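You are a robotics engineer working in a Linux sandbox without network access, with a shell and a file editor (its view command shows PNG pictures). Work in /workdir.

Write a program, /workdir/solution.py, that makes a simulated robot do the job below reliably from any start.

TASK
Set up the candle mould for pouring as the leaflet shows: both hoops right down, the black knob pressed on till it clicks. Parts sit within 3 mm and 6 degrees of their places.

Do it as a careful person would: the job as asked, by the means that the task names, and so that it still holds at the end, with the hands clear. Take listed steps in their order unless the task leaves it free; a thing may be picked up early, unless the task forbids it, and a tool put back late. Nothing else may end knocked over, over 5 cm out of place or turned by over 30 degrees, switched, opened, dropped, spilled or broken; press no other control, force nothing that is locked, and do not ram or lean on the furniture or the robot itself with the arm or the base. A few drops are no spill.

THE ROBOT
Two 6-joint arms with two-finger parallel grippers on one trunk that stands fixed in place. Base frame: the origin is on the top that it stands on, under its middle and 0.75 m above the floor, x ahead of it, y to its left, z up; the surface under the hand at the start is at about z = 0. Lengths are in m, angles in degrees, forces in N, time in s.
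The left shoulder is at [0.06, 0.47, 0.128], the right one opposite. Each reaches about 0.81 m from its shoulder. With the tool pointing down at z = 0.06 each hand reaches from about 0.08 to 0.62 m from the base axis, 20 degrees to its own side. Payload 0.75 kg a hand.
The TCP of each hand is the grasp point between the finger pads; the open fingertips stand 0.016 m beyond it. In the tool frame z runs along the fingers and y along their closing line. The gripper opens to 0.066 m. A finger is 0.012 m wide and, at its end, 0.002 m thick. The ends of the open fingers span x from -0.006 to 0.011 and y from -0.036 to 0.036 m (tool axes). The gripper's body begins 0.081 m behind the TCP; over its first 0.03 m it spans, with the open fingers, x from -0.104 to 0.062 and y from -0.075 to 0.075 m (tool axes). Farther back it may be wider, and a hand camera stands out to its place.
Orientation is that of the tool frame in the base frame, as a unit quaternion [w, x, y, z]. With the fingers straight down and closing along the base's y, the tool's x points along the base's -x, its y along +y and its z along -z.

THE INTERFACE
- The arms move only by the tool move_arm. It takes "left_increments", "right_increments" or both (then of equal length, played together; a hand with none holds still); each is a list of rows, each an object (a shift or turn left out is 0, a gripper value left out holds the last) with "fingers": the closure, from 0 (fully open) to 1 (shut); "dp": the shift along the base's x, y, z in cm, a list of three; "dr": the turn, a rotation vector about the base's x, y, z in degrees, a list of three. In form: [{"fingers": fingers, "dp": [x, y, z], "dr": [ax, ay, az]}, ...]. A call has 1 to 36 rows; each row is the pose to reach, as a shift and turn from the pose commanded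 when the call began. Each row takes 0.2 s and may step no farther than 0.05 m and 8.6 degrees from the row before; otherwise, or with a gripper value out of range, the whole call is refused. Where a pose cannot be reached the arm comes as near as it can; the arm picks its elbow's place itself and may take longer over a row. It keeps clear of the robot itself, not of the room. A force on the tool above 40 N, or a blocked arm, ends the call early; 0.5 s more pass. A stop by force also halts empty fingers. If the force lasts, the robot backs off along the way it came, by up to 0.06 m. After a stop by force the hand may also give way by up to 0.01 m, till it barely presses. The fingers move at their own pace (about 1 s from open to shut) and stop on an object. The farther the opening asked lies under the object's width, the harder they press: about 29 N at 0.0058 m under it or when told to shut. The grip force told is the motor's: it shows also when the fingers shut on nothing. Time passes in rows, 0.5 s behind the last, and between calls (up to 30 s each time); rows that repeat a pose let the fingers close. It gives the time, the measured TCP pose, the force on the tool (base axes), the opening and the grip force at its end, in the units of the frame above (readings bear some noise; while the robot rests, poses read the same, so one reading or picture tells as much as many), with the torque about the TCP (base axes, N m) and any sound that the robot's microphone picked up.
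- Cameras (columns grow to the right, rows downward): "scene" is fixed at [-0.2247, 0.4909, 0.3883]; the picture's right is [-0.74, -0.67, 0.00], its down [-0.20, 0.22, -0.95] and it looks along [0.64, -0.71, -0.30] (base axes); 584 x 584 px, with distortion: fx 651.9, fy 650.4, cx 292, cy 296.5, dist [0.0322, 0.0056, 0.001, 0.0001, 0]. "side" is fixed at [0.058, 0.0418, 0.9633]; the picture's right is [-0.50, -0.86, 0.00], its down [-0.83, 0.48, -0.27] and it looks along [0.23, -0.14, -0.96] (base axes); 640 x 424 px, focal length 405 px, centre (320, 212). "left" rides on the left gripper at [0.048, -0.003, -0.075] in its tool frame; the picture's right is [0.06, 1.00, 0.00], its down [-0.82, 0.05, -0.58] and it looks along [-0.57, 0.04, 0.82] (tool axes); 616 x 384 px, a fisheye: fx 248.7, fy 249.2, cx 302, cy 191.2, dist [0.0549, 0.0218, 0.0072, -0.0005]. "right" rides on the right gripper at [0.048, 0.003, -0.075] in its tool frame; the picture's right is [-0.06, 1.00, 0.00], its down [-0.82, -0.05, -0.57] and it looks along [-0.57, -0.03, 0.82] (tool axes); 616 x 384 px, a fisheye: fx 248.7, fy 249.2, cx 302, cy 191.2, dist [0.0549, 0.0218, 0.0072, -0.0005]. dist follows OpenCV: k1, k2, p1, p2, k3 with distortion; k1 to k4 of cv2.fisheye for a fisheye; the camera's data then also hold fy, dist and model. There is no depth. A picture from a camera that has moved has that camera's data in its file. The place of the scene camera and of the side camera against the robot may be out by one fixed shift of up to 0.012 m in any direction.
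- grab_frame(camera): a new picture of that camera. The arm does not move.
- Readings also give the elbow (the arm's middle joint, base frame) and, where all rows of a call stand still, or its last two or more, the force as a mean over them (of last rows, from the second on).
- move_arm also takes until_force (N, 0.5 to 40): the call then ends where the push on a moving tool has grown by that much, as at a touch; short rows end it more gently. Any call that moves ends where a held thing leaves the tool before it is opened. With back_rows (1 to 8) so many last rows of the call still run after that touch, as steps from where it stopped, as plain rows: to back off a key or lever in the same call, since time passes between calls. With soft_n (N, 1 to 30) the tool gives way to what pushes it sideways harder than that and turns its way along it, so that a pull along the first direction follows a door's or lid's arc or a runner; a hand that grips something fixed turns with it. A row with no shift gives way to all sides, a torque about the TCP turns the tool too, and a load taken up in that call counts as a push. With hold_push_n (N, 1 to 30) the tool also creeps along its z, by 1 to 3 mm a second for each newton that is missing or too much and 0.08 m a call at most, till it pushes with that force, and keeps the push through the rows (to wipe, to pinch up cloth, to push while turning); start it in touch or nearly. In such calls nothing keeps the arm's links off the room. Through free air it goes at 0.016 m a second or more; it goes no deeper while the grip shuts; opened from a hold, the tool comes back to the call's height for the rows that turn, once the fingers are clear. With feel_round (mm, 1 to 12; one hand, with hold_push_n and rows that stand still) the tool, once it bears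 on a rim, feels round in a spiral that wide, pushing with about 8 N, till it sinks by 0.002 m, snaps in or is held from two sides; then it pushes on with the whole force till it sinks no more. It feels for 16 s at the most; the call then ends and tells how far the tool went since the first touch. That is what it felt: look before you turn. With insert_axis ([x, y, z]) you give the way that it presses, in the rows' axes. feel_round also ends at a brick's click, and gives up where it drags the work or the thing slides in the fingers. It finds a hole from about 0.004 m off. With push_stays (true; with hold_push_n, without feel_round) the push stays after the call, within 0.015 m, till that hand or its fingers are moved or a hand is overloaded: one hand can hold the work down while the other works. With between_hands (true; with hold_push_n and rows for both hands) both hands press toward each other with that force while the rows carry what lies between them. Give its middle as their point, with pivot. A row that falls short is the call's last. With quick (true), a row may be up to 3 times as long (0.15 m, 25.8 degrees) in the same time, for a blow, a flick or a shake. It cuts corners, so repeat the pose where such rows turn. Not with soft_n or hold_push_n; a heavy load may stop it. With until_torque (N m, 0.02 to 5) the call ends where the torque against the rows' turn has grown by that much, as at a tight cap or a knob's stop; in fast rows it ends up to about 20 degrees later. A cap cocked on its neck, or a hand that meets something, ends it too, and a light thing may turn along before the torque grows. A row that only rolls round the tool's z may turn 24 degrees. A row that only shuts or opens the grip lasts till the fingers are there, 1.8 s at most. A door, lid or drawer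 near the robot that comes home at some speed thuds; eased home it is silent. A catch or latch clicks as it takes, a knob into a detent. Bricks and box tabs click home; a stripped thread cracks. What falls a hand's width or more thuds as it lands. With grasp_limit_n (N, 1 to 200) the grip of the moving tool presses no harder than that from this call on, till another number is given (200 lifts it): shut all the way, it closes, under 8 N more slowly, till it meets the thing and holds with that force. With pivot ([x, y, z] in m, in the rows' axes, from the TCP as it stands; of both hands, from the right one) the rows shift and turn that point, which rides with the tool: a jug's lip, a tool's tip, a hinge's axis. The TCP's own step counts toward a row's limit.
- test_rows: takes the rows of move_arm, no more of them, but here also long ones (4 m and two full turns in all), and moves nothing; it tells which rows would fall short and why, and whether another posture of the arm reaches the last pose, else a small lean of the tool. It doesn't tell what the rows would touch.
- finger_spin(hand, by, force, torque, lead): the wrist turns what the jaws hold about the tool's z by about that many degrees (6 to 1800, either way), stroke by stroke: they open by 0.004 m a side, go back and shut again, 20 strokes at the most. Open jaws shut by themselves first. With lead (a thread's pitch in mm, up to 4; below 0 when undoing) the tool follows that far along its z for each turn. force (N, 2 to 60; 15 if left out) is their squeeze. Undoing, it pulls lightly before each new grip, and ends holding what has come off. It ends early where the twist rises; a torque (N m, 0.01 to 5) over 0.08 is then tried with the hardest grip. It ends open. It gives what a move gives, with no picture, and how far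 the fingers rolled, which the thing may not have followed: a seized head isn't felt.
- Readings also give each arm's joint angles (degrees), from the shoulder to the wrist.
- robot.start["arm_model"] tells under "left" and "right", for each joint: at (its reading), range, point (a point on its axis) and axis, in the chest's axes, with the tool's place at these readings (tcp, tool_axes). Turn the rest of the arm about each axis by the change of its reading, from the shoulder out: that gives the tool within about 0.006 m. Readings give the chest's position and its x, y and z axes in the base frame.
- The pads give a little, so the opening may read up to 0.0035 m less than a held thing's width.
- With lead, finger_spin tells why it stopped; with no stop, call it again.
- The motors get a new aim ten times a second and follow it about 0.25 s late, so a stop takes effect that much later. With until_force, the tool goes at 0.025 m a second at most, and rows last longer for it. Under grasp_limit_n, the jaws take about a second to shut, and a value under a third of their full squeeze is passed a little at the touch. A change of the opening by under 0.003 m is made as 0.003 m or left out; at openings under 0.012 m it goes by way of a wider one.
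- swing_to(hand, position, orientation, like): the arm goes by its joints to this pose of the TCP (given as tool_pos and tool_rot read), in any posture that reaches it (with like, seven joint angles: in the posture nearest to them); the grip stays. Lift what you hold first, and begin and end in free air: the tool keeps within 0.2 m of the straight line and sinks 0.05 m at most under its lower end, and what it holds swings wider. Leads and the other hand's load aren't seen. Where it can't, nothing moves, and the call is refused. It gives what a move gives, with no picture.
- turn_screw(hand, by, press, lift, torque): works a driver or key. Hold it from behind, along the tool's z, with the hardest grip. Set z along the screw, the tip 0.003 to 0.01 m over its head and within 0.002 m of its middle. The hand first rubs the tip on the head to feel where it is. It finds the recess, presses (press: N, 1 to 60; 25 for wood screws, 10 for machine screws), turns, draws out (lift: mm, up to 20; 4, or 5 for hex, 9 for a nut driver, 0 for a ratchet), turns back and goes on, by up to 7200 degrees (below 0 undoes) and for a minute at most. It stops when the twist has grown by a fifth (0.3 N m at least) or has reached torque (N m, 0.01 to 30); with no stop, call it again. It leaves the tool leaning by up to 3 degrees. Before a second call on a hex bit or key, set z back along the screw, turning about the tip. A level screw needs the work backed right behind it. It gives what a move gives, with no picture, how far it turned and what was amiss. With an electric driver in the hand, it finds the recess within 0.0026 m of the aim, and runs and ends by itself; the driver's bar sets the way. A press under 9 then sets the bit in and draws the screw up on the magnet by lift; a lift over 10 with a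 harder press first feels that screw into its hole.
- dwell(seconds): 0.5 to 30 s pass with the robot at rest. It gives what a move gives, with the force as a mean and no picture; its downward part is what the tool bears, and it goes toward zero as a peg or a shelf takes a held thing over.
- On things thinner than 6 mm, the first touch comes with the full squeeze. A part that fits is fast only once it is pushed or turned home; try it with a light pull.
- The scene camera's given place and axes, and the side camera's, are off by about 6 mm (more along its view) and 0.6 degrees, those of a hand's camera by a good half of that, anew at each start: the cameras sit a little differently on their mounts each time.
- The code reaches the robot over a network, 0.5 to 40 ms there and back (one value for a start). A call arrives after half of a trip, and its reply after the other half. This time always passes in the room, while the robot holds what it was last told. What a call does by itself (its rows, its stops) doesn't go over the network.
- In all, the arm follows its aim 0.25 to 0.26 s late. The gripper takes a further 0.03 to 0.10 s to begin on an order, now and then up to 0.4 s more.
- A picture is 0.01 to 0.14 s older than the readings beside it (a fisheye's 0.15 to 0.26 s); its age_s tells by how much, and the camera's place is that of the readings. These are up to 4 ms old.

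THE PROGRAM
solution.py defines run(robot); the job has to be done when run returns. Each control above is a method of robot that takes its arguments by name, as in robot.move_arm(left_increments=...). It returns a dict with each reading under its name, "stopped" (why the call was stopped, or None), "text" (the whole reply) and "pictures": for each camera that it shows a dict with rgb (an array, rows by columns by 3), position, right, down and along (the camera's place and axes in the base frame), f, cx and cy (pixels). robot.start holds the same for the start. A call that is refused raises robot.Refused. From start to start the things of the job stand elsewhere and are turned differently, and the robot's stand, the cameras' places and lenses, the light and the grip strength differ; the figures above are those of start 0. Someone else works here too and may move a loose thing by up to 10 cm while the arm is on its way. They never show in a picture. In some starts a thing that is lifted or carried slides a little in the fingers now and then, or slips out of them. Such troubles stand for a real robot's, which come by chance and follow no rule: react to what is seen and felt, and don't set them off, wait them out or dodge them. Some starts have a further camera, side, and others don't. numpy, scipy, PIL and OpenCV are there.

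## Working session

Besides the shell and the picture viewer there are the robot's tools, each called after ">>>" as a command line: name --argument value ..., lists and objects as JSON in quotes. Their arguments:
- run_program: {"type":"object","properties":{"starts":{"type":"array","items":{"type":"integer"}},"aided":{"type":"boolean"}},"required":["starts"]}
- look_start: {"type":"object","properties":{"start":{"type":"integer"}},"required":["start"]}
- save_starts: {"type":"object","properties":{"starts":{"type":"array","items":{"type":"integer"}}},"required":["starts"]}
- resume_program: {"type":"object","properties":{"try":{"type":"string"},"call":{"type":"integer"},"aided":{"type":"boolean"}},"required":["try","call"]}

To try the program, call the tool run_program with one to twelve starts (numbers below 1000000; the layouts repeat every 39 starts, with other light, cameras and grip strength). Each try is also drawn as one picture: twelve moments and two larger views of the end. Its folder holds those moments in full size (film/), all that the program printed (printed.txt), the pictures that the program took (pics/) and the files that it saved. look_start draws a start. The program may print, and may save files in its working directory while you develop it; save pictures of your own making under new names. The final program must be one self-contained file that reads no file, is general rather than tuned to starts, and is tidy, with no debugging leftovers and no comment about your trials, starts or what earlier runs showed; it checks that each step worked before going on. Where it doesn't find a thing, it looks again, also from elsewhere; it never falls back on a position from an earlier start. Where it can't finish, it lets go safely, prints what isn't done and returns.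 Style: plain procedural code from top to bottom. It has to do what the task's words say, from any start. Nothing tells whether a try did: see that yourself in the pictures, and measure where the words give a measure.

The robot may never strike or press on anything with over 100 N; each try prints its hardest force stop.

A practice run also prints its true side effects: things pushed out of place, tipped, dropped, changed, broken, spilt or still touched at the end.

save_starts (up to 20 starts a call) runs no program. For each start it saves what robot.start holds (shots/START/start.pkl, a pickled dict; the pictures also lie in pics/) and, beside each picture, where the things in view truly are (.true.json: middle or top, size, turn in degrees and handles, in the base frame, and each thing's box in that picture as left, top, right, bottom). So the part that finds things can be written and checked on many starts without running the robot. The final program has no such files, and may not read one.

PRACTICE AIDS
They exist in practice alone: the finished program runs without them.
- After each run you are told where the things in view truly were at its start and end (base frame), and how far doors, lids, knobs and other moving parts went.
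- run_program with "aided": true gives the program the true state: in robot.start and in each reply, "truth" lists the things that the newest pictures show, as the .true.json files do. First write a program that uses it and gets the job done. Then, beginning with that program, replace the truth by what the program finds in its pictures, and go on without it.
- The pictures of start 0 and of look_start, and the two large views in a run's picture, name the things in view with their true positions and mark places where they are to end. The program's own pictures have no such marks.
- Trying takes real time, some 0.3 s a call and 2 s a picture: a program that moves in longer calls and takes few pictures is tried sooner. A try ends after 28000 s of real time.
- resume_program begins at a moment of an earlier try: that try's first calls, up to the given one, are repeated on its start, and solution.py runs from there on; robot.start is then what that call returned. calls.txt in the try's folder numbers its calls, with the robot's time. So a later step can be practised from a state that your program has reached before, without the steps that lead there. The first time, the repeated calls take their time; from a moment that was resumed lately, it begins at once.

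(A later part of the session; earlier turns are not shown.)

```bash
cd /workdir; cat src/a_shapes.py src/d_find.py
```

```text
"""Assemble the candle mould: pin, two halves, both hoops, collar, bar and knob.

All places are in the board's frame: the origin is on the table under the middle of the
mould base, x points away from the robot, y to its left and z up.  Shapes are given in mm,
everything else in metres and radians.
"""
import cv2
import numpy as np
from scipy.linalg import block_diag
from scipy.spatial import ConvexHull, cKDTree
from scipy.spatial.transform import Rotation

MM = 0.001
DEG = np.pi / 180
UP = np.array([0.0, 0.0, 1.0])


# ---------------------------------------------------------------- geometry

def rx(a):
    return np.array([[1, 0, 0], [0, np.cos(a), -np.sin(a)], [0, np.sin(a), np.cos(a)]])


def ry(a):
    return np.array([[np.cos(a), 0, np.sin(a)], [0, 1, 0], [-np.sin(a), 0, np.cos(a)]])


def rz(a):
    return np.array([[np.cos(a), -np.sin(a), 0], [np.sin(a), np.cos(a), 0], [0, 0, 1]])


def turn(vector):
    return Rotation.from_rotvec(vector).as_matrix()


def rotvec(R):
    return Rotation.from_matrix(R).as_rotvec()


def norm(v):
    return np.linalg.norm(v, axis=-1)


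def wrap(angle):
    return (angle + np.pi) % (2 * np.pi) - np.pi


def hull(points, tone, lines=()):
    """A convex solid; lines are those of its edges that show in a picture."""
    points = np.array(points, float) * MM
    mid = points.mean(0)
    return dict(planes=np.unique(ConvexHull(points).equations.round(9), axis=0), tone=tone,
                lines=list(np.array(lines, float) * MM), mid=mid, size=norm(points - mid).max())


def box(x0, x1, y0, y1, z0, z1, tone, lines=None):
    corners = [(x, y, z) for x in (x0, x1) for y in (y0, y1) for z in (z0, z1)]
    if lines is None:
        lines = [(corners[i], corners[i | b]) for i in range(8) for b in (1, 2, 4) if not i & b]
    return hull(corners, tone, lines)


def lathe(profile, tone, at=(0, 0), half=False):
    """A solid of revolution from (radius, height) pairs; a half one lies on the side of +x."""
    P = np.array(profile, float) * MM
    low, high = P[:, 1].min(), P[:, 1].max()
    at = np.r_[at, 0] * MM
    lines = [np.array([(0, s * a[0], a[1]), (0, s * b[0], b[1])])
             for s in (-1, 1) for a, b in zip(P, np.roll(P, -1, 0)) if half]
    return dict(profile=P, lines=lines, tone=tone, at=at, half=half,
                mid=at + UP * (low + high) / 2, size=np.hypot(P[:, 0].max(), (high - low) / 2))


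def body(solids, p=(0, 0, 0), R=np.eye(3)):
    return dict(solids=solids, p=np.array(p, float), R=np.array(R, float))


def world(b, X):
    return np.asarray(X) @ b["R"].T + b["p"]


def local(b, X):
    return (np.asarray(X) - b["p"]) @ b["R"]


def carried(frame, b):
    """The body b, given in the frame's axes, in the board's."""
    return dict(b, p=world(frame, b["p"]), R=frame["R"] @ b["R"])


def relative(frame, b):
    """The body b, given in the board's axes, in the frame's."""
    return dict(b, p=local(frame, b["p"]), R=frame["R"].T @ b["R"])


def turned(b, R, pivot, shift=0):
    return dict(b, R=R @ b["R"], p=pivot + R @ (b["p"] - pivot) + shift)


def lathe_hits(s, o, d):
    o = o - s["at"]
    P, Q = s["profile"], np.roll(s["profile"], -1, 0)
    dx, dy, dz = d[:, 0:1], d[:, 1:2], d[:, 2:3] + 1e-12
    flat = P[:, 1] == Q[:, 1]
    t = (P[flat, 1] - o[2]) / dz
    r = np.hypot(o[0] + t * dx, o[1] + t * dy)
    hits = [np.where((r - P[flat, 0]) * (r - Q[flat, 0]) <= 0, t, np.inf)]
    walls = ~flat & (P[:, 0] + Q[:, 0] > 0)
    A, B = P[walls], Q[walls]
    slope = (B[:, 0] - A[:, 0]) / (B[:, 1] - A[:, 1])
    r0 = A[:, 0] + slope * (o[2] - A[:, 1])
    a = dx * dx + dy * dy - (slope * dz) ** 2 + 1e-15
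    b = o[0] * dx + o[1] * dy - r0 * slope * dz
    disc = b * b - a * (o[0] ** 2 + o[1] ** 2 - r0 * r0)
    for sign in (-1, 1):
        t = (-b + sign * np.sqrt(np.maximum(disc, 0))) / a
        z = o[2] + t * dz
        hits.append(np.where((disc >= 0) & ((z - A[:, 1]) * (z - B[:, 1]) <= 0), t, np.inf))
    t = np.hstack(hits)
    t[t <= 0] = np.inf
    if s["half"]:
        t[o[0] + np.minimum(t, 9) * dx < 0] = np.inf
        cut = -o[0] / (dx + 1e-12)
        r, z = np.abs(o[1] + cut * dy), o[2] + cut * dz
        crossed = ((A[:, 1] > z) != (B[:, 1] > z)) & (r < A[:, 0] + slope * (z - A[:, 1]))
        inside = crossed.sum(1, keepdims=True) % 2 == 1
        t = np.hstack([t, np.where(inside & (cut > 0), cut, np.inf)])
    return t.min(1)


def hull_hits(s, o, d):
    n, c = s["planes"][:, :3], s["planes"][:, 3]
    facing = d @ n.T
    t = -(n @ o + c) / np.where(facing == 0, 1e-12, facing)
    enter = np.where(facing < 0, t, 0).max(1)
    leave = np.where(facing >= 0, t, np.inf).min(1)
    return np.where(enter <= leave, enter, np.inf)


def cast(bodies, eye, rays):
    """How far each ray from the eye goes, and the tone of what it meets."""
    depth = np.full(len(rays), np.inf)
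    tone = np.full(len(rays), "", dtype="U8")
    for b in bodies:
        o, d = local(b, eye), rays @ b["R"]
        for s in b["solids"]:
            v = s["mid"] - o
            along = d @ v
            near = np.flatnonzero((v @ v - along ** 2 <= (1.01 * s["size"]) ** 2) & (along > -s["size"]))
            if len(near):
                t = (hull_hits if "planes" in s else lathe_hits)(s, o, d[near])
                first = t < depth[near]
                depth[near[first]], tone[near[first]] = t[first], s["tone"]
    return depth, tone


def outline(b, eye, step):
    """Points and tangents along a body's edges and silhouettes, a viewing angle of step apart."""
    o = local(b, eye)
    points, tangents = [], []
    for s in b["solids"]:
        lines = list(s["lines"])
        gap = step * max(norm(s["mid"] - o), 0.05)
        if "profile" in s:
            e = o - s["at"]
            for (r, z), (r1, z1) in zip(s["profile"], np.roll(s["profile"], -1, 0)):
                if r > 0:
                    n = max(8, int(2 * np.pi * r / gap))
                    a = (np.arange(n) + 0.5) * 2 * np.pi / n
                    a = a[np.cos(a) > 0] if s["half"] else a
                    points.append(np.c_[r * np.cos(a), r * np.sin(a), 0 * a + z] + s["at"])
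                    tangents.append(np.c_[-np.sin(a), np.cos(a), 0 * a])
                if z1 > z and r + r1 > 0:
                    c = (r + (r1 - r) / (z1 - z) * (e[2] - z)) / (norm(e[:2]) + 1e-9)
                    for side in (-1, 1) if abs(c) < 1 else ():
                        a = np.arctan2(e[1], e[0]) + side * np.arccos(c)
                        u = np.array([np.cos(a), np.sin(a)])
                        if u[0] > 0 or not s["half"]:
                            lines.append(np.array([np.r_[r * u, z], np.r_[r1 * u, z1]]) + s["at"])
        for A, B in lines:
            length = norm(B - A)
            n = int(length / gap + 0.5)
            if n:
                points.append(A + np.outer((np.arange(n) + 0.5) / n, B - A))
                tangents.append(np.tile((B - A) / length, (n, 1)))
    return np.vstack(points), np.vstack(tangents)


def surface_points(b):
    """Points over a body's outside, some millimetres apart."""
    points = []
    for s in b["solids"]:
        if "profile" in s:
            for A, B in zip(s["profile"], np.roll(s["profile"], -1, 0)):
                for r, z in np.linspace(A, B, int(norm(B - A) / (7 * MM)) + 1, endpoint=False):
                    a = np.linspace(-1, 1, int(r / (1.2 * MM)) + 3) * (np.pi / 2 if s["half"] else np.pi)
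                    points.append(np.c_[r * np.cos(a), r * np.sin(a), 0 * a + z] + s["at"])
        elif s["tone"] != "green":
            points += [np.linspace(A, B, int(norm(B - A) / (7 * MM)) + 2) for A, B in s["lines"]]
    return world(b, np.vstack(points))


# ---------------------------------------------------------------- the kit's shapes

MAT, BASE_TOP = 9 * MM, 25 * MM
MAT_X, MAT_Y = (-148.5, 189), (-379, 379)
STANDS = [(70, 130, 24, 24, 21), (50, -225, 9, 12, 16)]
PEGS = [(-40, 138, 8.8, 18.8), (-40, 223, 8.8, 18.8), (70, 230, 2.3, 15), (50, -225, 2.8, 22)]


def loop(corners, z):
    return [((*a, z), (*b, z)) for a, b in zip(corners, corners[1:] + corners[:1])]


def board_solids():
    rim = [(MAT_X[i], MAT_Y[j]) for i, j in ((0, 0), (1, 0), (1, 1), (0, 1))]
    solids = [box(*MAT_X, *MAT_Y, 8.5, 8.8, "green", loop(rim, 9.4))]
    for sx, sy in ((1, 1), (1, -1), (-1, 1), (-1, -1)):
        bracket = [(sx * x, sy * y) for x, y in ((61, 61), (33, 61), (33, 53), (53, 53), (53, 33), (61, 33))]
        lines = loop(bracket, 9.4) + loop(bracket, 15) + [((*c, 9.4), (*c, 15)) for c in bracket]
        solids.append(box(sx * 33, sx * 61, sy * 53, sy * 61, 9.4, 15, "wood", lines))
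        solids.append(box(sx * 53, sx * 61, sy * 33, sy * 61, 9.4, 15, "wood", []))
    solids += [box(x - w, x + w, y - d, y + d, 9.4, top, "wood") for x, y, w, d, top in STANDS]
    solids += [lathe([(0, 9.4), (r, 9.4), (r, top), (0, top)], "wood", (x, y)) for x, y, r, top in PEGS]
    return solids


BOARD = board_solids()
BASE = [box(-52, 52, -52, 52, 9.4, 25, "black"),
        lathe([(23.8, 25), (31, 25), (31, 35), (25, 35), (23.8, 33)], "black"),
        lathe([(0, 25), (4.1, 25), (0, 25.01)], "hole")]
SHAPES = {
    "pin": [lathe([(0, 0), (3.55, 0), (3.55, 10), (17.3, 10), (17.3, 14), (15.5, 16), (3, 16),
                   (3, 154.5), (1.5, 156), (0, 156)], "steel")],
    "half": [lathe([(18, 0), (23, 0), (23, 60), (21, 62), (21, 100), (18, 100)], "steel", half=True)],
    "red": [lathe([(24.8, 0), (28.4, 0), (28.4, 16), (24.8, 16), (23.4, 14.2), (23.4, 1.8)], "red")],
    "blue": [lathe([(22.9, 0), (26.5, 0), (26.5, 16), (22.9, 16), (21.5, 14.2), (21.5, 1.8)], "blue")],
    "collar": [lathe([(23, 0), (26, 0), (26, 12), (29, 28), (25.3, 28), (18, 12.5), (18, 12),
                      (21.5, 12), (21.5, 1.5)], "white")],
    "bar": [lathe([(4.5, 0), (8, 0), (8, 14), (4.5, 14), (3.4, 12.5), (3.4, 1.5)], "brass"),
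            box(7.4, 33, -6, 6, 0, 6, "brass"), box(-33, -7.4, -6, 6, 0, 6, "brass")],
    "knob": [lathe([(0, 0), (9.9, 0), (9.9, 18), (7, 21), (0, 21)], "black")],
}

# One finger in the tool's axes, with y counted outward from its tip.
FINGER_EDGES = np.array([[(11.0, -0.2, 15.15), (-0.9, -0.2, 15.4)], [(-0.9, -0.2, 15.4), (-26.9, 7.0, -56.9)],
                         [(20.45, 26.7, -42.4), (10.0, 2.8, 11.05)], [(23.25, 8.65, -42.2), (24.5, 17.5, -42.9)],
                         [(13.55, 6.7, -46.8), (18.7, 7.35, -52.3)], [(14.6, 7.7, -55.9), (-2.4, 7.2, -56.1)],
                         [(1.1, 2.2, -5.8), (-18.3, 7.5, -59.4)]])
FINGER_HULLS = [np.array([(11.3, -0.4, 15.6), (-1, -0.4, 15.6), (11.3, 2, 15.6), (-1, 2, 15.6), (20, 4.5, -42),
                          (21, 27, -42.4), (-27.2, 6.7, -57), (-27.2, 27, -57)]),
                np.array([(x, y, z) for x, z in ((20, -38), (25.5, -43), (27.5, -52), (22, -66), (22, -90),
                                                 (-27, -90), (-27, -58), (0, -40)) for y in (6, 30)])]
FINGERS = {side: [hull(points * [1, side, 1], "finger") for points in FINGER_HULLS] for side in (-1, 1)}


def finger_bodies(tool, opening):
    return [body(FINGERS[side], world(tool, [0, side * opening / 2, 0]), tool["R"]) for side in (-1, 1)]


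# ---------------------------------------------------------------- finding the parts

KINDS = {"pin": "pin", "first half": "half", "second half": "half", "large hoop": "red", "small hoop": "blue",
         "collar": "collar", "bar": "bar", "knob": "knob"}
MAT_COLOUR = np.array([0.92, 1.12, 0.96])
CELL = 1.5 * MM

# Round parts seen from above: inner and outer radius and height (mm).  And the leans at which a fallen part may lie.
RINGS = dict(red=(23, 29, 12), blue=(21, 27, 12), collar=(21, 29, 24), knob=(0, 9, 13), pin=(5, 15, 15))
LEANS = dict(pin=[96, 80, 64], half=[90, -90], red=[90], blue=[90], collar=[84], bar=[], knob=[90])


def ramp(value, low, high):
    return np.clip((value - low) / (high - low), 0, 1).astype(np.float32)


def likeness(cam, kind):
    """How much each pixel looks like a part of this kind, with the mat as the standard of colour."""
    if "looks" not in cam:
        mat = cam["img"][cam["green"] > 0.9]
        img = cam["img"] * MAT_COLOUR / (np.median(mat, axis=0) if len(mat) > 500 else 110 * MAT_COLOUR)
        r, g, b = img.transpose(2, 0, 1) + 0.02
        light, tint = img.mean(2).astype(np.float32), np.ptp(img, axis=2) / (img.max(2) + 0.05)
        grey = ramp(tint, 0.3, 0.15)
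        ridge = cv2.morphologyEx(light, cv2.MORPH_TOPHAT, np.ones((13, 13))) / (light + 0.1)
        cam["looks"] = dict(red=ramp(1 - np.maximum(g, b) / r, 0.3, 0.45),
                            blue=ramp(np.minimum(1 - r / b, 2 * (1 - g / b)), 0.2, 0.4),
                            collar=grey * ramp(light, 0.9, 1.4),
                            bar=ramp(1 - b / g, 0.3, 0.5) * ramp(g / r, 0.55, 0.68) * ramp(g / r, 1.05, 0.95),
                            knob=ramp(light, 0.85, 0.6) * (1 - cam["green"]),
                            half=grey * ramp(ridge, 0.08, 0.3),
                            pin=grey * (1 - cam["green"]) * ramp(light, 0.6, 0.9))
    return cam["looks"][kind]


def on_mat(spots, margin):
    low, high = np.array([MAT_X, MAT_Y]).T * MM
    return ((spots > low - margin) & (spots < high + margin)).all(-1)


def ground(spots):
    return MAT * on_mat(spots, 3 * MM)


def middle(part):
    return world(part, part["solids"][0]["mid"])


def stands(part):
    return part["R"][2, 2] > 0.9


def on_mould(part):
    return stands(part) and norm((part["p"] - SCENE["base"]["p"])[:2]) < 8 * MM


def resting(kind, lean):
    """A part that rests at the origin, its axis leaning toward x by so many degrees."""
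    part = dict(body(SHAPES[kind], R=ry(lean * DEG)), kind=kind)
    return dict(part, p=-np.r_[middle(part)[:2], surface_points(part)[:, 2].min()])


def stencil(part):
    """Weights for what a resting part covers from above, less a margin round it, and the height of that outline."""
    kind, reach = part["kind"], 43.5 * MM if stands(part) else 96 * MM
    x, y = np.meshgrid(span(reach, CELL) / MM, span(reach, CELL) / MM, indexing="ij")
    r = np.hypot(x, y)
    if not stands(part):
        rays = np.dstack([x * MM, y * MM, -10 + 0 * x]).reshape(-1, 3)
        top = (10 - 10 * cast([part], 10 * UP, rays / norm(rays)[:, None])[0] / norm(rays)).reshape(x.shape) / MM
        inside = (top > 0) & ((top < 45) | (kind != "pin"))
        beside, off = (cv2.distanceTransform(np.uint8(~mask), cv2.DIST_L2, 3) * CELL / MM for mask in (inside, top > 0))
        edge = inside & (cv2.erode(np.uint8(inside), np.ones((3, 3))) == 0)
        around, z = (off > 4) & (beside < 11), top[edge].mean()
    elif kind == "bar":
        inside, around, z = (abs(x) < 32) & (abs(y) < 5), (abs(x) < 42) & (abs(y) > 11) & (abs(y) < 17), 8
    elif kind == "half":
        inside, z = (abs(r - 19.5) < 1.6) & (x > 0), 100
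        around = ((abs(abs(r - 19.5) - 5.5) < 1.5) & (x > 0)) | ((abs(r - 19.5) < 1.6) & (x < -3))
    else:
        low, high, z = RINGS[kind]
        inside, around = (r >= low) & (r < high), ((r > high + 5) & (r < high + 11)) | (r < low - 10)
    return (inside / inside.sum() - around / around.sum()).astype(np.float32), z * MM


def candidates(cams, model, floor):
    """The places and yaws on a floor where the pictures best agree with a resting part's stencil."""
    kind, (weights, height) = model["kind"], stencil(model)
    grid = ground_grid((-0.03, 0), 0.32, 0.51, CELL)
    total, seen = 0, 0
    for cam in cams:
        looks = likeness(cam, "pin" if kind == "half" and not stands(model) else kind)
        plan, sight = plan_view(cam, looks, grid, floor + height)
        weight = sight * ramp(norm(grid - cam["p"][:2]) / cam["p"][2], 1.5, 0.5)
        total, seen = total + plan * weight, seen + weight
    merged = (total / (seen + 0.1)).astype(np.float32)
    best, yaws = np.full(merged.shape, -1.0), np.zeros(merged.shape)
    for yaw in [0] if kind in RINGS and stands(model) else range(0, 360, 12 if stands(model) else 6):
        spin = cv2.getRotationMatrix2D((len(weights) // 2,) * 2, yaw, 1)
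        score = cv2.filter2D(merged, -1, cv2.warpAffine(weights, spin, weights.shape))
        best, yaws = np.maximum(best, score), np.where(score > best, yaw * DEG, yaws)
    best *= {MAT: on_mat(grid, 0.01) & (np.abs(grid).max(2) > 0.058),
             BASE_TOP: np.abs(grid).max(2) < 0.07,
             0: ~on_mat(grid, -0.01) & (grid[..., 0] < 0.22)}[floor]
    found = []
    for _ in range(5 if stands(model) else 2):
        cell = np.unravel_index(best.argmax(), best.shape)
        for flip in [0] if stands(model) or kind == "pin" else [0, np.pi]:
            found.append((best[cell], carried(dict(p=np.r_[grid[cell], floor], R=rz(yaws[cell] + flip)), model)))
        best[norm(grid - grid[cell]) < (0.025 if stands(model) else 0.05)] = -1
    return found


def surroundings(cam=None, without=None):
    return [SCENE["board"], SCENE["base"]] + things(cam, without)


def watching(cams, point, count=3):
    """The pictures that show a point best: near it, and clear of the fingers."""
    def merit(cam):
        uv = project(cam, point + 0.02 * np.array([(1, 0, 0), (-1, 0, 0), (0, 1, 0), (0, -1, 0), (0, 0, 0)]))
        return (in_view(cam, uv) * sample(free_of_fingers(cam), uv)).mean() / norm(point - cam["p"]) ** 2
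    return [cam for cam in sorted(cams, key=merit, reverse=True)[:count] if merit(cam) > 0]


def clearly_better(part, other):
    return part["support"] > 1.12 * other["support"] and part["fit"] > 1.12 * other["fit"]


def support_of(part):
    """The point of a loose part whose height is surest, in its own axes."""
    return 13 * MM * UP if part["kind"] == "pin" else local(part, middle(part))


def fit_loose(cams, part, name=None):
    """Fit a loose part to the pictures.  It stays as it rests unless it clearly leans on something."""
    cams, others = watching(cams, middle(part)), surroundings(None, name)
    spin = 10 if part["kind"] in ("half", "bar") else 0.01
    tilt, lift = (0.05, 0.2) if len(cams) > 1 else (0.3, 1.0)
    if part["kind"] == "bar":
        tilts, lift = [6, 6], 4
    else:
        tilts = [tilt, tilt] if part["R"][2, 2] > 0.999 else [3, 0.7]
    covs = spread([*tilts, spin], [3, 3, lift], part["R"]), spread([5, 5, spin], 3, part["R"])
    level, free = (refine(cams, part, others, cov, NEAR + FINE, support_of(part)) for cov in covs)
    return free if clearly_better(free, level) else level


def fit_fallen(cams, part):
    """Fit a lying part, which may be some way off its stencil; a pin may have its top propped up."""
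    side, rise = part["R"][:, 1], np.arcsin(part["R"][2, 2]) / DEG
    dips = [angle for angle in span(9, 1.5) if rise - angle > -7] if part["kind"] == "pin" else [0]
    turns = lattice(span(6, 1.5), dips) * DEG @ [UP, side]
    shifts = lattice(span(6, 2), span(3, 1)) * MM @ [np.cross(side, UP), side]
    pivot = world(part, support_of(part))
    return fit_loose(cams, best_shift(watching(cams, middle(part)), part, surroundings(), pivot, turns, shifts))


def evidence(part):
    """How sure a find is: by its colour, by how well its edges match, and by how many of them show."""
    plenty = dict(pin=200, half=200, bar=100, knob=40).get(part["kind"], 150)
    return part["score"] * part["fit"] * min(1, part["support"] / plenty)


def likelier(part, other):
    """Of two readings of one thing the one with more edges matched is likelier; of two things, the closer match."""
    if norm(middle(part) - middle(other)) < 0.03:
        return part["support"] * part["fit"] > other["support"] * other["fit"]
    return part["score"] * part["fit"] ** 2 > other["score"] * other["fit"] ** 2


def neighbours(name):
    """The loose parts near a part, nearest first."""
    gaps = {other: norm(middle(part) - middle(PARTS[name])) for other, part in PARTS.items() if not on_mould(part)}
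    return [other for other in sorted(gaps, key=gaps.get) if other != name and gaps[other] < 0.14]


def known(guess):
    """Whether a candidate is where another part is known to be."""
    return any(norm((middle(guess) - middle(other))[:2]) < (0.008 if on_mould(other) else 0.02) for other in things())


def find(cams, name):
    """Search the pictures for a part, standing or fallen, on the mat, the base or the table.  True if found."""
    PARTS.pop(name, None)
    kind, found = KINDS[name], None
    for floor, lean in lattice([MAT, BASE_TOP, 0], [0] + LEANS[kind]):
        if found and (floor == 0 or (stands(found) and found["fit"] > 0.5)):
            break
        for score, guess in candidates(cams, resting(kind, lean), floor):
            if score > 0.17 and not known(guess):
                part = dict(fit_fallen(cams, guess) if lean else fit_loose(cams, guess), name=name, score=score)
                trace("candidate", name, score, part, floor, lean)
                sure = part["fit"] > 0.28 and evidence(part) > (0.125 if floor else 0.18)
                if sure and (not found or likelier(part, found)):
                    found = part
    if found:
        PARTS[name] = found
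    return found is not None


def find_again(cams, name):
    """Search for a lost part.  Whatever moved it may have moved its neighbours too, so these are checked as well."""
    if not find(cams, name):
        return False
    for other in neighbours(name):
        was, PARTS[other] = PARTS[other], fit_loose(cams, PARTS[other], other)
        if PARTS[other]["fit"] < 0.28 and not find(cams, other):
            PARTS[other] = was
    return True
```

```bash
cd /workdir; cat src/b_vision.py src/c_arms.py
```

```text
# ---------------------------------------------------------------- pictures

def project(cam, X):
    Y = local(cam, X)
    r = np.hypot(Y[..., 0], Y[..., 1]) + 1e-12
    t = np.arctan2(r, Y[..., 2])
    t2, k = np.minimum(t, 1.5) ** 2, cam["dist"]
    scale = t * (1 + t2 * (k[0] + t2 * (k[1] + t2 * (k[2] + t2 * k[3])))) / r
    return Y[..., :2] * scale[..., None] * cam["focal"] + cam["centre"]


def rays_of(cam, uv):
    xy = (uv - cam["centre"]) / cam["focal"]
    d, k = norm(xy) + 1e-12, cam["dist"]
    t = d
    for _ in range(12):
        t2 = t * t
        t = 0.5 * t + 0.5 * d / (1 + t2 * (k[0] + t2 * (k[1] + t2 * (k[2] + t2 * k[3]))))
    return np.concatenate([xy * (np.sin(t) / d)[..., None], np.cos(t)[..., None]], -1) @ cam["R"].T


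def in_view(cam, uv):
    return ((uv > 4) & (uv < cam["size"] - 5)).all(-1) & (norm(uv - cam["centre"]) < 295)


def sample(image, uv):
    flat = uv.reshape(-1, 2).astype(np.float32)
    grid = np.vstack([flat, np.zeros((1024 - len(flat) % 1024, 2), np.float32)]).reshape(-1, 1024, 2)
    out = cv2.remap(image, grid, None, cv2.INTER_LINEAR, borderMode=cv2.BORDER_REPLICATE)
    return out.reshape((-1,) + image.shape[2:])[:len(flat)].reshape(uv.shape[:-1] + image.shape[2:])


def blur(image, sigma):
    return cv2.GaussianBlur(image.astype(np.float32), (0, 0), sigma)


def greenness(img):
    """1 on the mat and 0 elsewhere."""
    r, g, b = img.transpose(2, 0, 1)
    excess = np.minimum(g - r, 1.5 * (g - b)) / (g + 15)
    usual = np.median(excess[excess > 0.1]) if (excess > 0.1).sum() > 500 else 0.2
    return np.clip((excess / usual - 0.2) / 0.6, 0, 1).astype(np.float32)


def own_fingers(cam):
    return [carried(cam, finger) for finger in cam["fingers"]]


def select(edges, keep):
    return {key: value[keep] for key, value in edges.items()}


def seen_edges(cam, b, others, spacing=3.0):
    """The points of a body's edges that this camera sees, with the tones expected on both sides."""
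    X, T = outline(b, cam["p"], spacing / cam["focal"][0])
    scene = [b] + others + own_fingers(cam)
    sight = world(b, X) - cam["p"]
    keep = np.flatnonzero(in_view(cam, project(cam, world(b, X))))
    distance = norm(sight[keep])
    keep = keep[cast(scene, cam["p"], sight[keep] / distance[:, None])[0] > distance - 0.3 * MM]
    X, T = X[keep], T[keep]
    uv = project(cam, world(b, X))
    along = project(cam, world(b, X + 1e-5 * T)) - uv
    across = along[:, ::-1] * [-1, 1] / (norm(along)[:, None] + 1e-12)
    tone = cast(scene, cam["p"], rays_of(cam, np.vstack([uv - across, uv + across])))[1].reshape(2, -1).T
    to_green = (tone[:, 1] == "green").astype(float) - (tone[:, 0] == "green")
    return select(dict(X=X, uv=uv, across=across, tone=tone, to_green=to_green), (tone != "finger").all(1))


def colour_steps(cam, edges, reach):
    """The three strongest colour steps across each edge point: their offsets (px) and strengths."""
    s = np.arange(-reach - 1, reach + 1.01, 0.5)
    n = edges["across"]
    line = edges["uv"][:, None] + s[None, :, None] * n[:, None]
    profile = np.mean([sample(cam["img"], line + k * n[:, None, ::-1] * [1, -1]) for k in (-1, 0, 1)], 0)
    step = norm(profile[:, 2:] - profile[:, :-2])
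    a, b, c = step[:, :-2], step[:, 1:-1], step[:, 2:]
    peak = np.where((b >= a) & (b > c), b, 0)
    i, k = np.arange(len(n))[:, None], np.argsort(-peak, axis=1)[:, :3]
    offset = s[2:-2][k] + 0.25 * (a - c)[i, k] / np.minimum((a - 2 * b + c)[i, k], -1e-6)
    return np.where(peak[i, k] > 0, offset, 99), peak[i, k] / (3 + 0.04 * profile.mean((1, 2))[:, None])


def green_steps(cam, edges, reach):
    """As colour_steps, but only steps onto the mat count, and only the expected way round."""
    s = np.arange(-reach - 2, reach + 2.01)
    profile = sample(cam["green"], edges["uv"][:, None] + s[None, :, None] * edges["across"][:, None])
    step = (profile[:, 2:] - profile[:, :-2]) * edges["to_green"][:, None]
    a, b, c = step[:, :-2], step[:, 1:-1], step[:, 2:]
    peak = np.where((b >= a) & (b > c) & (b > 0.2), b, 0)
    k = np.argsort(-peak, axis=1)[:, :3]
    strength = np.take_along_axis(peak, k, 1)
    return np.where(strength > 0, s[2:-2][k], 99), 4 * strength


def match(moved, offset, strength, scale):
    """Pair each edge point with its likeliest step: the distance left and a weight."""
    left = moved[:, None] - offset
    weight = np.minimum(strength / 2, 1) ** 2 / (1 + (left / scale) ** 2) ** 2
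    i, k = np.arange(len(left)), weight.argmax(1)
    return left[i, k], weight[i, k]


WIDE = [(green_steps, 40, 16)] * 2
COARSE = [(green_steps, 20, 8), (green_steps, 12, 4), (green_steps, 6, 2)]
NEAR = [(colour_steps, 8, 3)]
FINE = [(colour_steps, 4, 1.5), (colour_steps, 3, 0.8), (colour_steps, 2, 0.8)]


def spread(turns, shifts, turn_axes=np.eye(3), shift_axes=np.eye(3)):
    """A pose's covariance from its spread about (degrees) and along (mm) three axes."""
    axes = block_diag(turn_axes, shift_axes)
    return axes @ np.diag(np.r_[np.ones(3) * turns * DEG, np.ones(3) * shifts * MM] ** 2) @ axes.T


def refine(cams, b, others, cov, stages, pivot=np.zeros(3), prior=None):
    """Fit a body's pose to the edges in the pictures; cov is the prior's, about the body's point pivot."""
    b, prior, info = dict(b), prior or b, np.linalg.inv(cov)
    for finder, reach, scale in stages:
        found = []
        for cam in cams:
            edges = seen_edges(cam, b, others)
            if finder is green_steps:
                edges = select(edges, edges["to_green"] != 0)
            if len(edges["uv"]):
                found.append((cam, edges, *finder(cam, edges, reach)))
        for _ in range(4):
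            centre = world(b, pivot)
            H, weights = info.copy(), np.zeros(0)
            g = info @ np.r_[rotvec(b["R"] @ prior["R"].T), centre - world(prior, pivot)]
            for cam, edges, offset, strength in found:
                W = world(b, edges["X"])
                uv = project(cam, W)
                D = np.stack([((project(cam, W + 1e-5 * a) - uv) * edges["across"]).sum(1) for a in np.eye(3)], 1)
                J = 1e5 * np.c_[np.cross(W - centre, D), D] / max(scale, 1)
                left, weight = match(((uv - edges["uv"]) * edges["across"]).sum(1), offset, strength, scale)
                H += J.T @ (J * weight[:, None])
                g += J.T @ (weight * left) / max(scale, 1)
                weights = np.r_[weights, weight]
            step = -np.linalg.solve(H, g)
            b["R"] = turn(step[:3]) @ b["R"]
            b["p"] = centre + step[3:] - b["R"] @ pivot
    return dict(b, cov=np.linalg.inv(H), support=weights.sum(), fit=weights.sum() / (len(weights) + 5))


def grain(cam):
    """At each pixel, the direction of the colour step (as a doubled angle), of length 1 where it is clear."""
    if "grain" not in cam:
        img = blur(cam["img"], 0.7)
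        gy, gx = np.gradient(img, axis=(0, 1))
        field = np.dstack([(gx * gx - gy * gy).sum(2), 2 * (gx * gy).sum(2)])
        field /= (norm(field) + (2 + 0.02 * img.mean(2)) ** 2)[..., None]
        cam["grain"] = blur(field, 0.6)
    return cam["grain"]


def lattice(*axes):
    return np.stack(np.meshgrid(*axes, indexing="ij"), -1).reshape(-1, len(axes))


def span(reach, step):
    return np.arange(-int(reach / step), int(reach / step) + 1) * step


def best_shift(cams, b, others, pivot, turns, shifts):
    """The body, turned about a point and shifted in that one of these ways which lays it best on the edges."""
    score = np.zeros((len(turns), len(shifts)))
    for cam in cams:
        edges = seen_edges(cam, b, others, 5.0)
        nx, ny = edges["across"].T
        for i, R in enumerate(turn(turns)):
            uv = project(cam, (world(b, edges["X"]) - pivot) @ R.T + pivot + shifts[:, None])
            score[i] += (sample(grain(cam), uv) * np.c_[nx * nx - ny * ny, 2 * nx * ny]).sum((1, 2))
    i, k = np.unravel_index(score.argmax(), score.shape)
    return turned(b, turn(turns[i]), pivot, shifts[k])


def finger_points(opening, count):
    """Points on both fingers' edges, and the edges' directions; the far ones show only when well open."""
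    edges = FINGER_EDGES[:count] * MM
    X = np.vstack([A + np.outer(np.linspace(0.08, 0.92, int(norm(B - A) / (1.2 * MM))), B - A) for A, B in edges])
    T = np.vstack([np.tile(B - A, (int(norm(B - A) / (1.2 * MM)), 1)) for A, B in edges])
    X = X + [0, opening / 2, 0]
    return np.vstack([X, X * [1, -1, 1]]), np.vstack([T, T * [1, -1, 1]])


def fit_mount(cams, mount):
    """Where the camera truly sits on its hand, from the open fingers' edges: its offset and covariance."""
    def pixels(X, x):
        return project(dict(cams[0], R=turn(x[:3]) @ mount["R"], p=mount["p"] + x[3:]), X)

    def edges_at(count, x):
        X, T = finger_points(np.mean([cam["opening"] for cam in cams]), count)
        along = pixels(X + 1e-4 * T, x) - pixels(X, x)
        return dict(X=X, uv=pixels(X, x), across=along[:, ::-1] * [-1, 1] / norm(along)[:, None])

    dark = blur(np.mean([np.log(cam["img"].max(2) + 10) for cam in cams], 0), 2.0)
    edges = edges_at(3, np.zeros(6))
    outward = edges["across"] * np.repeat([3, -3], len(edges["X"]) // 2)[:, None]
    steps = np.arange(-10, 10.1, 1.25) * MM
    shifts = np.stack(np.meshgrid(steps, steps, steps), -1).reshape(-1, 1, 3)
    uv = pixels(edges["X"] - shifts, np.zeros(6))
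    contrast = np.clip(sample(dark, uv + outward) - sample(dark, uv - outward), -0.6, 0.6)
    x = np.r_[0, 0, 0, shifts[(contrast * in_view(cams[0], uv)).sum(1).argmax(), 0]]
    info = np.linalg.inv(spread(0.3, 4))
    for reach, scale in [(6, 2.5)] * 3 + [(4, 1.3)] * 3 + [(3, 0.8)] * 3:
        edges = edges_at(len(FINGER_EDGES), x)
        J = 1e6 * np.array([((pixels(edges["X"], x + 1e-6 * a) - edges["uv"]) * edges["across"]).sum(1)
                            for a in np.eye(6)]).T
        H, g = info.copy(), info @ x
        for cam in cams:
            left, weight = match(np.zeros(len(J)), *colour_steps(cam, edges, reach), scale)
            weight = weight * in_view(cam, edges["uv"]) / len(cams)
            H += J.T @ (J * weight[:, None])
            g += J.T @ (weight * left)
        x = x - np.linalg.solve(H, g)
    return x, np.linalg.inv(H)


def best_turn(cam, b, pivot):
    """The body, turned about a point by up to 8 degrees so that its outline best matches the mat's."""
    edges = seen_edges(cam, b, [], 5.0)
    edges = select(edges, edges["to_green"] != 0)
    W = world(b, edges["X"])
    moves = np.stack([1e4 * (project(cam, W + 1e-4 * np.cross(a, W - pivot)) - edges["uv"]) for a in np.eye(3)])
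    angles = np.arange(-8, 8.1, 0.8) * DEG
    turns = np.stack(np.meshgrid(angles, angles, angles), -1).reshape(-1, 3)
    uv = edges["uv"] + np.tensordot(turns, moves, 1)
    green, side = blur(cam["green"], 2.0), 3 * edges["across"] * edges["to_green"][:, None]
    return turned(b, turn(turns[(sample(green, uv + side) - sample(green, uv - side)).sum(1).argmax()]), pivot)


def plan_view(cam, image, grid, z):
    """The image as it falls on a level plane, and where that plane is in sight."""
    uv = project(cam, np.dstack([grid, np.full(grid.shape[:2], z)]))
    return sample(image, uv), in_view(cam, uv) & (sample(free_of_fingers(cam), uv) > 0.99)


def free_of_fingers(cam):
    if "free" not in cam:
        height, width = cam["green"].shape
        uv = np.stack(np.meshgrid(np.arange(0.0, width, 4), np.arange(0.0, height, 4)), -1) + 1.5
        free = np.isinf(cast(own_fingers(cam), cam["p"], rays_of(cam, uv).reshape(-1, 3))[0])
        free = cv2.erode(free.reshape(uv.shape[:2]).astype(np.float32), np.ones((3, 3)))
        cam["free"] = cv2.resize(free, (width, height))
    return cam["free"]


def ground_grid(centre, half_x, half_y, step):
    xs, ys = np.arange(-half_x, half_x, step), np.arange(-half_y, half_y, step)
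    return np.stack(np.meshgrid(centre[0] + xs, centre[1] + ys, indexing="ij"), -1)


def spot_base(cam):
    """The likeliest place of the base, a square that is not green with mat all round it, and its score."""
    grid = ground_grid(cam["p"], 0.35, 0.4, 4 * MM)
    green, seen = plan_view(cam, cam["green"], grid, 18 * MM)
    value = ((2 * green - 1) * seen).astype(np.float32)
    inner, gap, outer = (cv2.boxFilter(value, -1, (n, n), normalize=False) for n in (25, 31, 41))
    score = (outer - gap) / (41 ** 2 - 31 ** 2) - inner / 25 ** 2
    best = np.unravel_index(score.argmax(), score.shape)
    return grid[best], score[best]


# ---------------------------------------------------------------- the arms

HANDS = ("left", "right")
SHOULDER = {"left": np.array([0.06, 0.47, 0.128]), "right": np.array([0.06, -0.47, 0.128])}
JOINT_SIGN = {"left": np.array([-1, 1, 1, -1, 1, -1]), "right": np.ones(6)}
UPPER_ARM, FOREARM, WRIST_TO_TCP = np.array([0.05955, 0, 0.3]), 0.3, 0.1997
WRIST_TO_TOOL = np.array([[0, 0, 1.0], [0, 1, 0], [-1, 0, 0]])
LOWEST, HIGHEST = np.array([-120, -95, 10, -165, 8, -168]) * DEG, np.array([120, 66, 172, 165, 122, 168]) * DEG
FULL_OPENING = 0.066
TRUNK_GAP = 0.08

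ARM = {hand: {} for hand in HANDS}
SCENE = {}
PARTS = {}
LAST_SEEN = {}


def chain(q):
    """The tool's pose seen from the shoulder, with each joint's axis and a point on it."""
    waist = rz(q[0])
    upper = waist @ ry(q[1])
    fore = upper @ ry(q[2] - np.pi / 2)
    rolled = fore @ rx(q[3])
    hand = rolled @ ry(q[4]) @ rx(q[5])
    elbow = upper @ UPPER_ARM
    wrist = elbow + FOREARM * fore[:, 0]
    return dict(p=wrist + WRIST_TO_TCP * hand[:, 0], R=hand @ WRIST_TO_TOOL,
                axes=np.array([UP, waist[:, 1], waist[:, 1], fore[:, 0], rolled[:, 1], hand[:, 0]]),
                points=np.array([0 * UP, 0 * UP, elbow, wrist, wrist, wrist]))


def jacobian(links, point):
    """How the joints turn (first three rows) and shift a point that rides with the tool."""
    return np.c_[links["axes"], np.cross(links["axes"], point - links["points"])].T


def joints_for(p, R):
    """The joint angles for a tool pose seen from the shoulder; None where it is out of reach."""
    wrist = p - WRIST_TO_TCP * R[:, 2]
    d, upper = norm(wrist), norm(UPPER_ARM)
    if not 0.05 < d < upper + FOREARM:
        return None
    rise = np.arctan2(wrist[2], norm(wrist[:2])) + np.arccos((upper ** 2 + d * d - FOREARM ** 2) / (2 * upper * d))
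    bend = np.arccos((upper ** 2 + FOREARM ** 2 - d * d) / (2 * upper * FOREARM))
    waist = np.arctan2(wrist[1], wrist[0])
    shoulder = np.pi / 2 - rise - np.arctan2(UPPER_ARM[0], UPPER_ARM[2])
    elbow = 1.5 * np.pi - shoulder - rise - bend
    M = (rz(waist) @ ry(shoulder + elbow - np.pi / 2)).T @ R @ WRIST_TO_TOOL.T
    return np.array([waist, shoulder, elbow, np.arctan2(M[1, 0], -M[2, 0]),
                     np.arccos(np.clip(M[0, 0], -1, 1)), np.arctan2(M[0, 1], M[0, 2])])


def upright(yaw, tilt=0.0):
    """Fingers down and the camera looking along yaw; tilt swings the fingers that way too."""
    return rz(yaw) @ ry(-tilt) @ np.diag([-1.0, 1.0, -1.0])


def sag(q):
    """How far gravity draws each joint from its aim."""
    links = chain(q)
    elbow, wrist = links["points"][2:4]
    masses = [(elbow / 2, 0.8, 2), ((elbow + wrist) / 2, 0.75, 3), (wrist + 0.09 * links["R"][:, 2], 0.9, 6)]
    torque = sum(-9.81 * mass * jacobian(links, centre)[5] * (np.arange(6) < n) for centre, mass, n in masses)
    return 0.153 * DEG * torque


def heed(reply):
    """Take up a reply's readings; the joint angles are sharpened with the tool's pose."""
    for hand in HANDS:
        w, x, y, z = reply[hand + "_tool_rot"]
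        p, R = reply[hand + "_tool_pos"] - SHOULDER[hand], Rotation.from_quat([x, y, z, w]).as_matrix()
        q = np.delete(reply[hand + "_joint angles"], 2) * DEG * JOINT_SIGN[hand]
        links = chain(q)
        weight = 1 / np.repeat([6e-4, 5e-5, 8e-4], [3, 3, 6])
        A = np.vstack([jacobian(links, links["p"]), np.eye(6)]) * weight[:, None]
        b = np.r_[rotvec(R @ links["R"].T), p - links["p"], np.zeros(6)] * weight
        ARM[hand].update(q=q + np.linalg.lstsq(A, b, rcond=None)[0], opening=reply[hand + "_opening"])
    SCENE["heard"] += reply["text"].partition("heard:")[2].split("\n")[0]
    return reply


def wake(robot):
    """Set up each arm as the readings have it, before anything is known of the board."""
    PARTS.clear()
    LAST_SEEN.clear()
    SCENE.update(board=body(BOARD), base=body(BASE), heard="")
    heed(robot.start)
    for hand in HANDS:
        arm, picture, model = ARM[hand], robot.start["pictures"][hand], robot.start["arm_model"][hand]
        tool = dict(p=np.array(robot.start[hand + "_tool_pos"]), R=np.array(model["tool_axes"]).T)
        mount = relative(tool, dict(p=picture["position"], R=picture_axes(picture)))
        arm.update(mount=dict(p=mount["p"], R=turn(rotvec(mount["R"]))), holds=None, shots=[], lens=lens_of(picture),
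                   errors=no_errors(hand), aim=chain(arm["q"] - 0.8 * sag(arm["q"])), bias=np.zeros(6),
                   friction=np.array([0.27, 0.2, 0.25, 0.08, 0.1, 0.33]) * DEG)


def lens_of(picture):
    return dict(focal=np.array([picture["f"], picture["fy"]]), centre=np.array([picture["cx"], picture["cy"]]),
                dist=picture["dist"], size=np.array(picture["rgb"].shape[1::-1]))


def picture_axes(picture):
    return np.array([picture["right"], picture["down"], picture["along"]], float).T


def no_errors(hand):
    """An arm's errors are six joint offsets, its shoulder's place, and its camera's turn and shift on the mount."""
    return np.r_[np.zeros(6), SHOULDER[hand], np.zeros(6)]


def tool_at(errors, q):
    links = chain(q + errors[:6])
    return dict(p=links["p"] + errors[6:9], R=links["R"])


def tool_of(hand):
    return tool_at(ARM[hand]["errors"], ARM[hand]["q"])


def camera_at(arm, errors, q):
    mount = dict(p=arm["mount"]["p"] + errors[12:], R=turn(errors[9:12]) @ arm["mount"]["R"])
    return carried(tool_at(errors, q), mount)


def camera_jacobian(arm, q):
    errors = arm["errors"]
    links, J = chain(q + errors[:6]), np.zeros((6, 15))
    J[:, :6] = jacobian(links, camera_at(arm, errors, q)["p"] - errors[6:9])
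    J[3:, 6:9] = np.eye(3)
    J[:, 9:] = np.kron(np.eye(2), links["R"])
    return J


def pose_camera(cam, errors):
    """Set the picture's pose, and that of the fingers in it, by the arm's errors."""
    cam.update(camera_at(ARM[cam["hand"]], errors, cam["q"]))
    cam["tool"] = tool_at(errors, cam["q"])
    cam["fingers"] = [relative(cam, f) for f in finger_bodies(cam["tool"], cam["opening"])]
    return cam


def photograph(robot, hand):
    arm, picture = ARM[hand], robot.grab_frame(camera=hand)["pictures"][hand]
    img = blur(picture["rgb"], 0.6)
    cam = dict(lens_of(picture), hand=hand, q=arm["q"], opening=arm["opening"], img=img, green=greenness(img))
    return pose_camera(cam, arm["errors"])


def calibrate(arm):
    """Fit the arm's errors to its pictures of the board; those taken near its present pose count most."""
    here = chain(arm["shots"][-1]["q"])
    for _ in range(3):
        H = arm["prior_info"].copy()
        g = H @ (arm["prior"] - arm["errors"])
        for shot in arm["shots"]:
            there, cam = chain(shot["q"]), camera_at(arm, arm["errors"], shot["q"])
            far = min(3, norm(there["p"] - here["p"]) / 0.05 + norm(rotvec(there["R"] @ here["R"].T)))
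            info = np.linalg.inv(shot["cov"] + spread(0.04, 0.2) * (1 + far) ** 2)
            miss = np.r_[rotvec(shot["R"] @ cam["R"].T), shot["p"] - cam["p"]]
            if len(arm["shots"]) > 3 and shot is not arm["shots"][-1]:
                info /= 1 + miss @ info @ miss / 25
            J = camera_jacobian(arm, shot["q"])
            H += J.T @ info @ J
            g += J.T @ info @ miss
        arm["errors"] = arm["errors"] + np.linalg.solve(H, g)
    arm["cov"] = np.linalg.inv(H)


def things(cam=None, without=None):
    """The loose parts as last seen; a held one rides with the tool of the picture, if it is that hand's."""
    out = [part for name, part in PARTS.items() if name != without]
    for hand, arm in ARM.items():
        if arm["holds"] and arm["holds"]["name"] != without:
            out.append(carried(cam["tool"] if cam and cam["hand"] == hand else tool_of(hand), arm["holds"]))
    return out


def register(cam, guess=None):
    """Match the board in a picture and learn the arm's errors from it.  True if it matched."""
    arm = ARM[cam["hand"]]
    pose_camera(cam, arm["errors"])
    J = camera_jacobian(arm, cam["q"])
    cov = 9 * J @ arm["cov"] @ J.T + spread(0.3, 1.5)
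    doubt = np.sqrt(np.trace(cov[:3, :3])) / DEG
    board = start = body(BOARD + BASE)
    if doubt > 6:
        start = best_turn(cam, board, cam["p"]) if guess is None else best_turn(cam, body(BOARD + BASE, guess), guess)
    stages = (COARSE if doubt > 2 else NEAR if doubt > 1 else []) + FINE
    found = refine([cam], start, things(cam), cov, stages, local(start, cam["p"]), start)
    if found["fit"] < 0.45 and doubt <= 2:
        doubt = 3
        found = refine([cam], board, things(cam), spread(doubt, 15), WIDE + COARSE + NEAR + FINE, cam["p"])
    trace("register", cam, found, doubt)
    if found["fit"] < 0.45 or found["support"] < (120 if doubt > 2 else 30):
        return False
    arm["shots"].append(dict(relative(found, dict(p=cam["p"], R=cam["R"])), q=cam["q"], cov=found["cov"]))
    calibrate(arm)
    pose_camera(cam, arm["errors"])
    return True


def look(robot, hand):
    cam = photograph(robot, hand)
    register(cam)
    return cam


# ---------------------------------------------------------------- moving

def meets_trunk(hand, p, R):
    """Whether the forearm comes too near the trunk's post for a tool pose seen from the shoulder."""
    wrist, post = (p - WRIST_TO_TCP * R[:, 2])[:2], -SHOULDER[hand][:2]
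    return norm(post - wrist * np.clip(post @ wrist / (wrist @ wrist), 0, 1)) < TRUNK_GAP


def joints_to(hand, pose):
    """The joint readings at which the tool truly has this pose; None where it can't."""
    errors = ARM[hand]["errors"]
    p = pose["p"] - errors[6:9]
    q = joints_for(p, pose["R"])
    if q is None or q[2] < LOWEST[2] or meets_trunk(hand, p, pose["R"]):
        return None
    q = wrap(q - errors[:6])
    return q if (q >= LOWEST).all() and (q <= HIGHEST).all() else None


def joint_path(hand, q0, q1, step):
    """Rows from one posture to another, the TCP on a straight line, gentle at both ends."""
    errors = ARM[hand]["errors"][:6]
    a, b = chain(q0 + errors), chain(q1 + errors)
    swing = max(np.abs(q1 - q0).max(), norm(rotvec(b["R"] @ a["R"].T)))
    n = int(np.ceil(1.3 * max(norm(b["p"] - a["p"]) / step, swing / (5 * DEG)) + 0.5))
    path = []
    for t in np.arange(1, n + 1) / n:
        t = 0.5 * t + 0.25 * (1 - np.cos(np.pi * t))
        between = q0 + t * (q1 - q0) + errors
        q = joints_for(a["p"] + t * (b["p"] - a["p"]), chain(between)["R"])
        path.append((between if q is None else between + wrap(q - between)) - errors)
    return path


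def send(robot, hand, aims, fingers=None):
    """Play joint aims as rows, with rows put in between where a step would be too long."""
    arm, poses = ARM[hand], []
    for q in aims:
        last, new = poses[-1] if poses else arm["aim"], chain(q)
        swing = rotvec(new["R"] @ last["R"].T)
        n = int(max(norm(new["p"] - last["p"]) / 0.048, norm(swing) / (8.3 * DEG))) + 1
        poses += [dict(p=last["p"] + t * (new["p"] - last["p"]), R=turn(t * swing) @ last["R"])
                  for t in np.arange(1, n + 1) / n]
    for i in range(0, len(poses), 36):
        rows = [dict(dp=(100 * (pose["p"] - arm["aim"]["p"])).tolist(),
                     dr=(rotvec(pose["R"] @ arm["aim"]["R"].T) / DEG).tolist()) for pose in poses[i:i + 36]]
        if fingers is not None:
            rows = [dict(row, fingers=float(fingers)) for row in rows]
        try:
            reply = heed(robot.move_arm(**{hand + "_increments": rows}))
        except robot.Refused as refusal:
            raise RuntimeError(f"a move was refused: {refusal}") from refusal
        arm["aim"] = poses[i:i + 36][-1]
        if reply["stopped"]:
            arm["aim"] = chain(arm["q"] - sag(arm["q"]) + arm["bias"])
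            break
    return reply


def drive(robot, hand, path, fingers=None, free=True):
    """Follow joint postures, leading each joint by its sag and friction.  Free moves tune that lead."""
    arm = ARM[hand]
    postures, aims = [arm["q"]] + path, []
    for i, q in enumerate(path):
        way = np.clip((q - postures[max(0, i - 3)]) / (0.15 * DEG), -1, 1)
        droop = sag(q)
        neutral = q - droop + arm["bias"]
        aims.append(neutral + way * (arm["friction"] + 0.4 * np.abs(droop)))
    reply = send(robot, hand, aims + [aims[-1], aims[-1], neutral], fingers)
    miss = path[-1] - arm["q"]
    if free and not reply["stopped"]:
        miss = np.clip(miss, -0.5 * DEG, 0.5 * DEG) * (np.abs(way) == 1)
        arm["bias"] += 0.12 * miss
        arm["friction"] = np.maximum(0, arm["friction"] + 0.08 * miss * way)
    trace("drive", hand, path[-1], arm["q"], way, reply)
    if reply["stopped"]:
        raise RuntimeError(f"the {hand} arm was stopped: {reply['stopped']}")
    return reply


def go(robot, hand, poses, fingers=None, step=0.035, free=True):
    """Take the tool through true poses on straight lines."""
    path = [ARM[hand]["q"]]
    for pose in poses:
        q = joints_to(hand, pose)
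        if q is None:
            raise RuntimeError(f"the {hand} hand can't reach {pose['p'].round(3)}")
        path += joint_path(hand, path[-1], q, step)
    return drive(robot, hand, path[1:], fingers, free)


def robot_pose(hand, x, y, z, yaw, tilt):
    """A tool pose given in the robot's own frame, with its angles in degrees."""
    return dict(p=np.array([x, y, z]) - SHOULDER[hand] + ARM[hand]["errors"][6:9], R=upright(yaw * DEG, tilt * DEG))


# ---------------------------------------------------------------- getting to know the board

SURVEY = {"right": [(0.30, -0.19, 0.26, 0, 0), (0.26, -0.13, 0.25, 15, -20), (0.38, -0.15, 0.27, -5, 14),
                    (0.38, -0.38, 0.25, 5, 14), (0.25, -0.33, 0.25, -10, -20), (0.33, -0.28, 0.25, 80, -10)],
          "left": [(0.31, 0.06, 0.25, -25, 0), (0.23, 0.04, 0.24, -10, -16), (0.25, 0.17, 0.24, 5, -20),
                   (0.38, 0.12, 0.25, 10, 14), (0.33, 0.16, 0.24, -85, -5)]}
PARK = {"left": (0.30, 0.42, 0.25, -10, 0), "right": (0.30, -0.50, 0.25, 0, 0)}


def park(robot, hand):
    """Take a hand that is high over the board straight out to its side."""
    go(robot, hand, [robot_pose(hand, *PARK[hand])])


def survey(robot, hand, shift):
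    cams = []
    for pose in (robot_pose(hand, *np.add(pose, shift)) for pose in SURVEY[hand]):
        if joints_to(hand, pose) is not None:
            go(robot, hand, [pose], fingers=0)
            cams.append(photograph(robot, hand))
    park(robot, hand)
    return cams


def learn_arm(hand, cams, base):
    """Calibrate an arm from its survey; base is the base's rough place in the robot's frame.  True if it worked."""
    arm = ARM[hand]
    mount, mount_cov = fit_mount(cams, arm["mount"])
    cov = np.diag(np.r_[np.array([3, 1.5, 1.5, 3, 2, 3]) * DEG, 0.02, 0.02, 0.003, np.zeros(6)] ** 2)
    cov[9:, 9:] = mount_cov + spread(0.05, 0.1)
    prior = np.r_[np.zeros(6), SHOULDER[hand] - np.r_[base, 0], mount]
    arm.update(prior=prior, prior_info=np.linalg.inv(cov), errors=prior, cov=cov, shots=[])
    spots = [spot_base(pose_camera(cam, prior)) for cam in cams]
    waiting = sorted(range(len(cams)), key=lambda i: -spots[i][1])
    for _ in range(2):
        for i in list(waiting):
            guess = np.r_[spots[i][0], 0] if not arm["shots"] and spots[i][1] > 1 else None
            if register(cams[i], guess):
                waiting.remove(i)
    for cam in cams:
        pose_camera(cam, arm["errors"])
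    return len(arm["shots"]) > 2


def get_bearings(robot):
    """Photograph the board with both hands and calibrate both arms on it.  If that fails, look from elsewhere."""
    park(robot, "left")
    for shift in ((0, 0, 0, 0, 0), (0.03, 0, 0.01, 15, 6), (0.02, 0, 0, -15, 10)):
        right, left = survey(robot, "right", shift), survey(robot, "left", shift)
        base = max((spot_base(cam) for cam in right), key=lambda spot: spot[1])[0]
        if learn_arm("right", right, base):
            if learn_arm("left", left, (SHOULDER["right"] - ARM["right"]["errors"][6:9])[:2]):
                return right + left
        for hand in HANDS:
            ARM[hand]["errors"] = no_errors(hand)
    raise LookupError("the board is nowhere to be seen")
```

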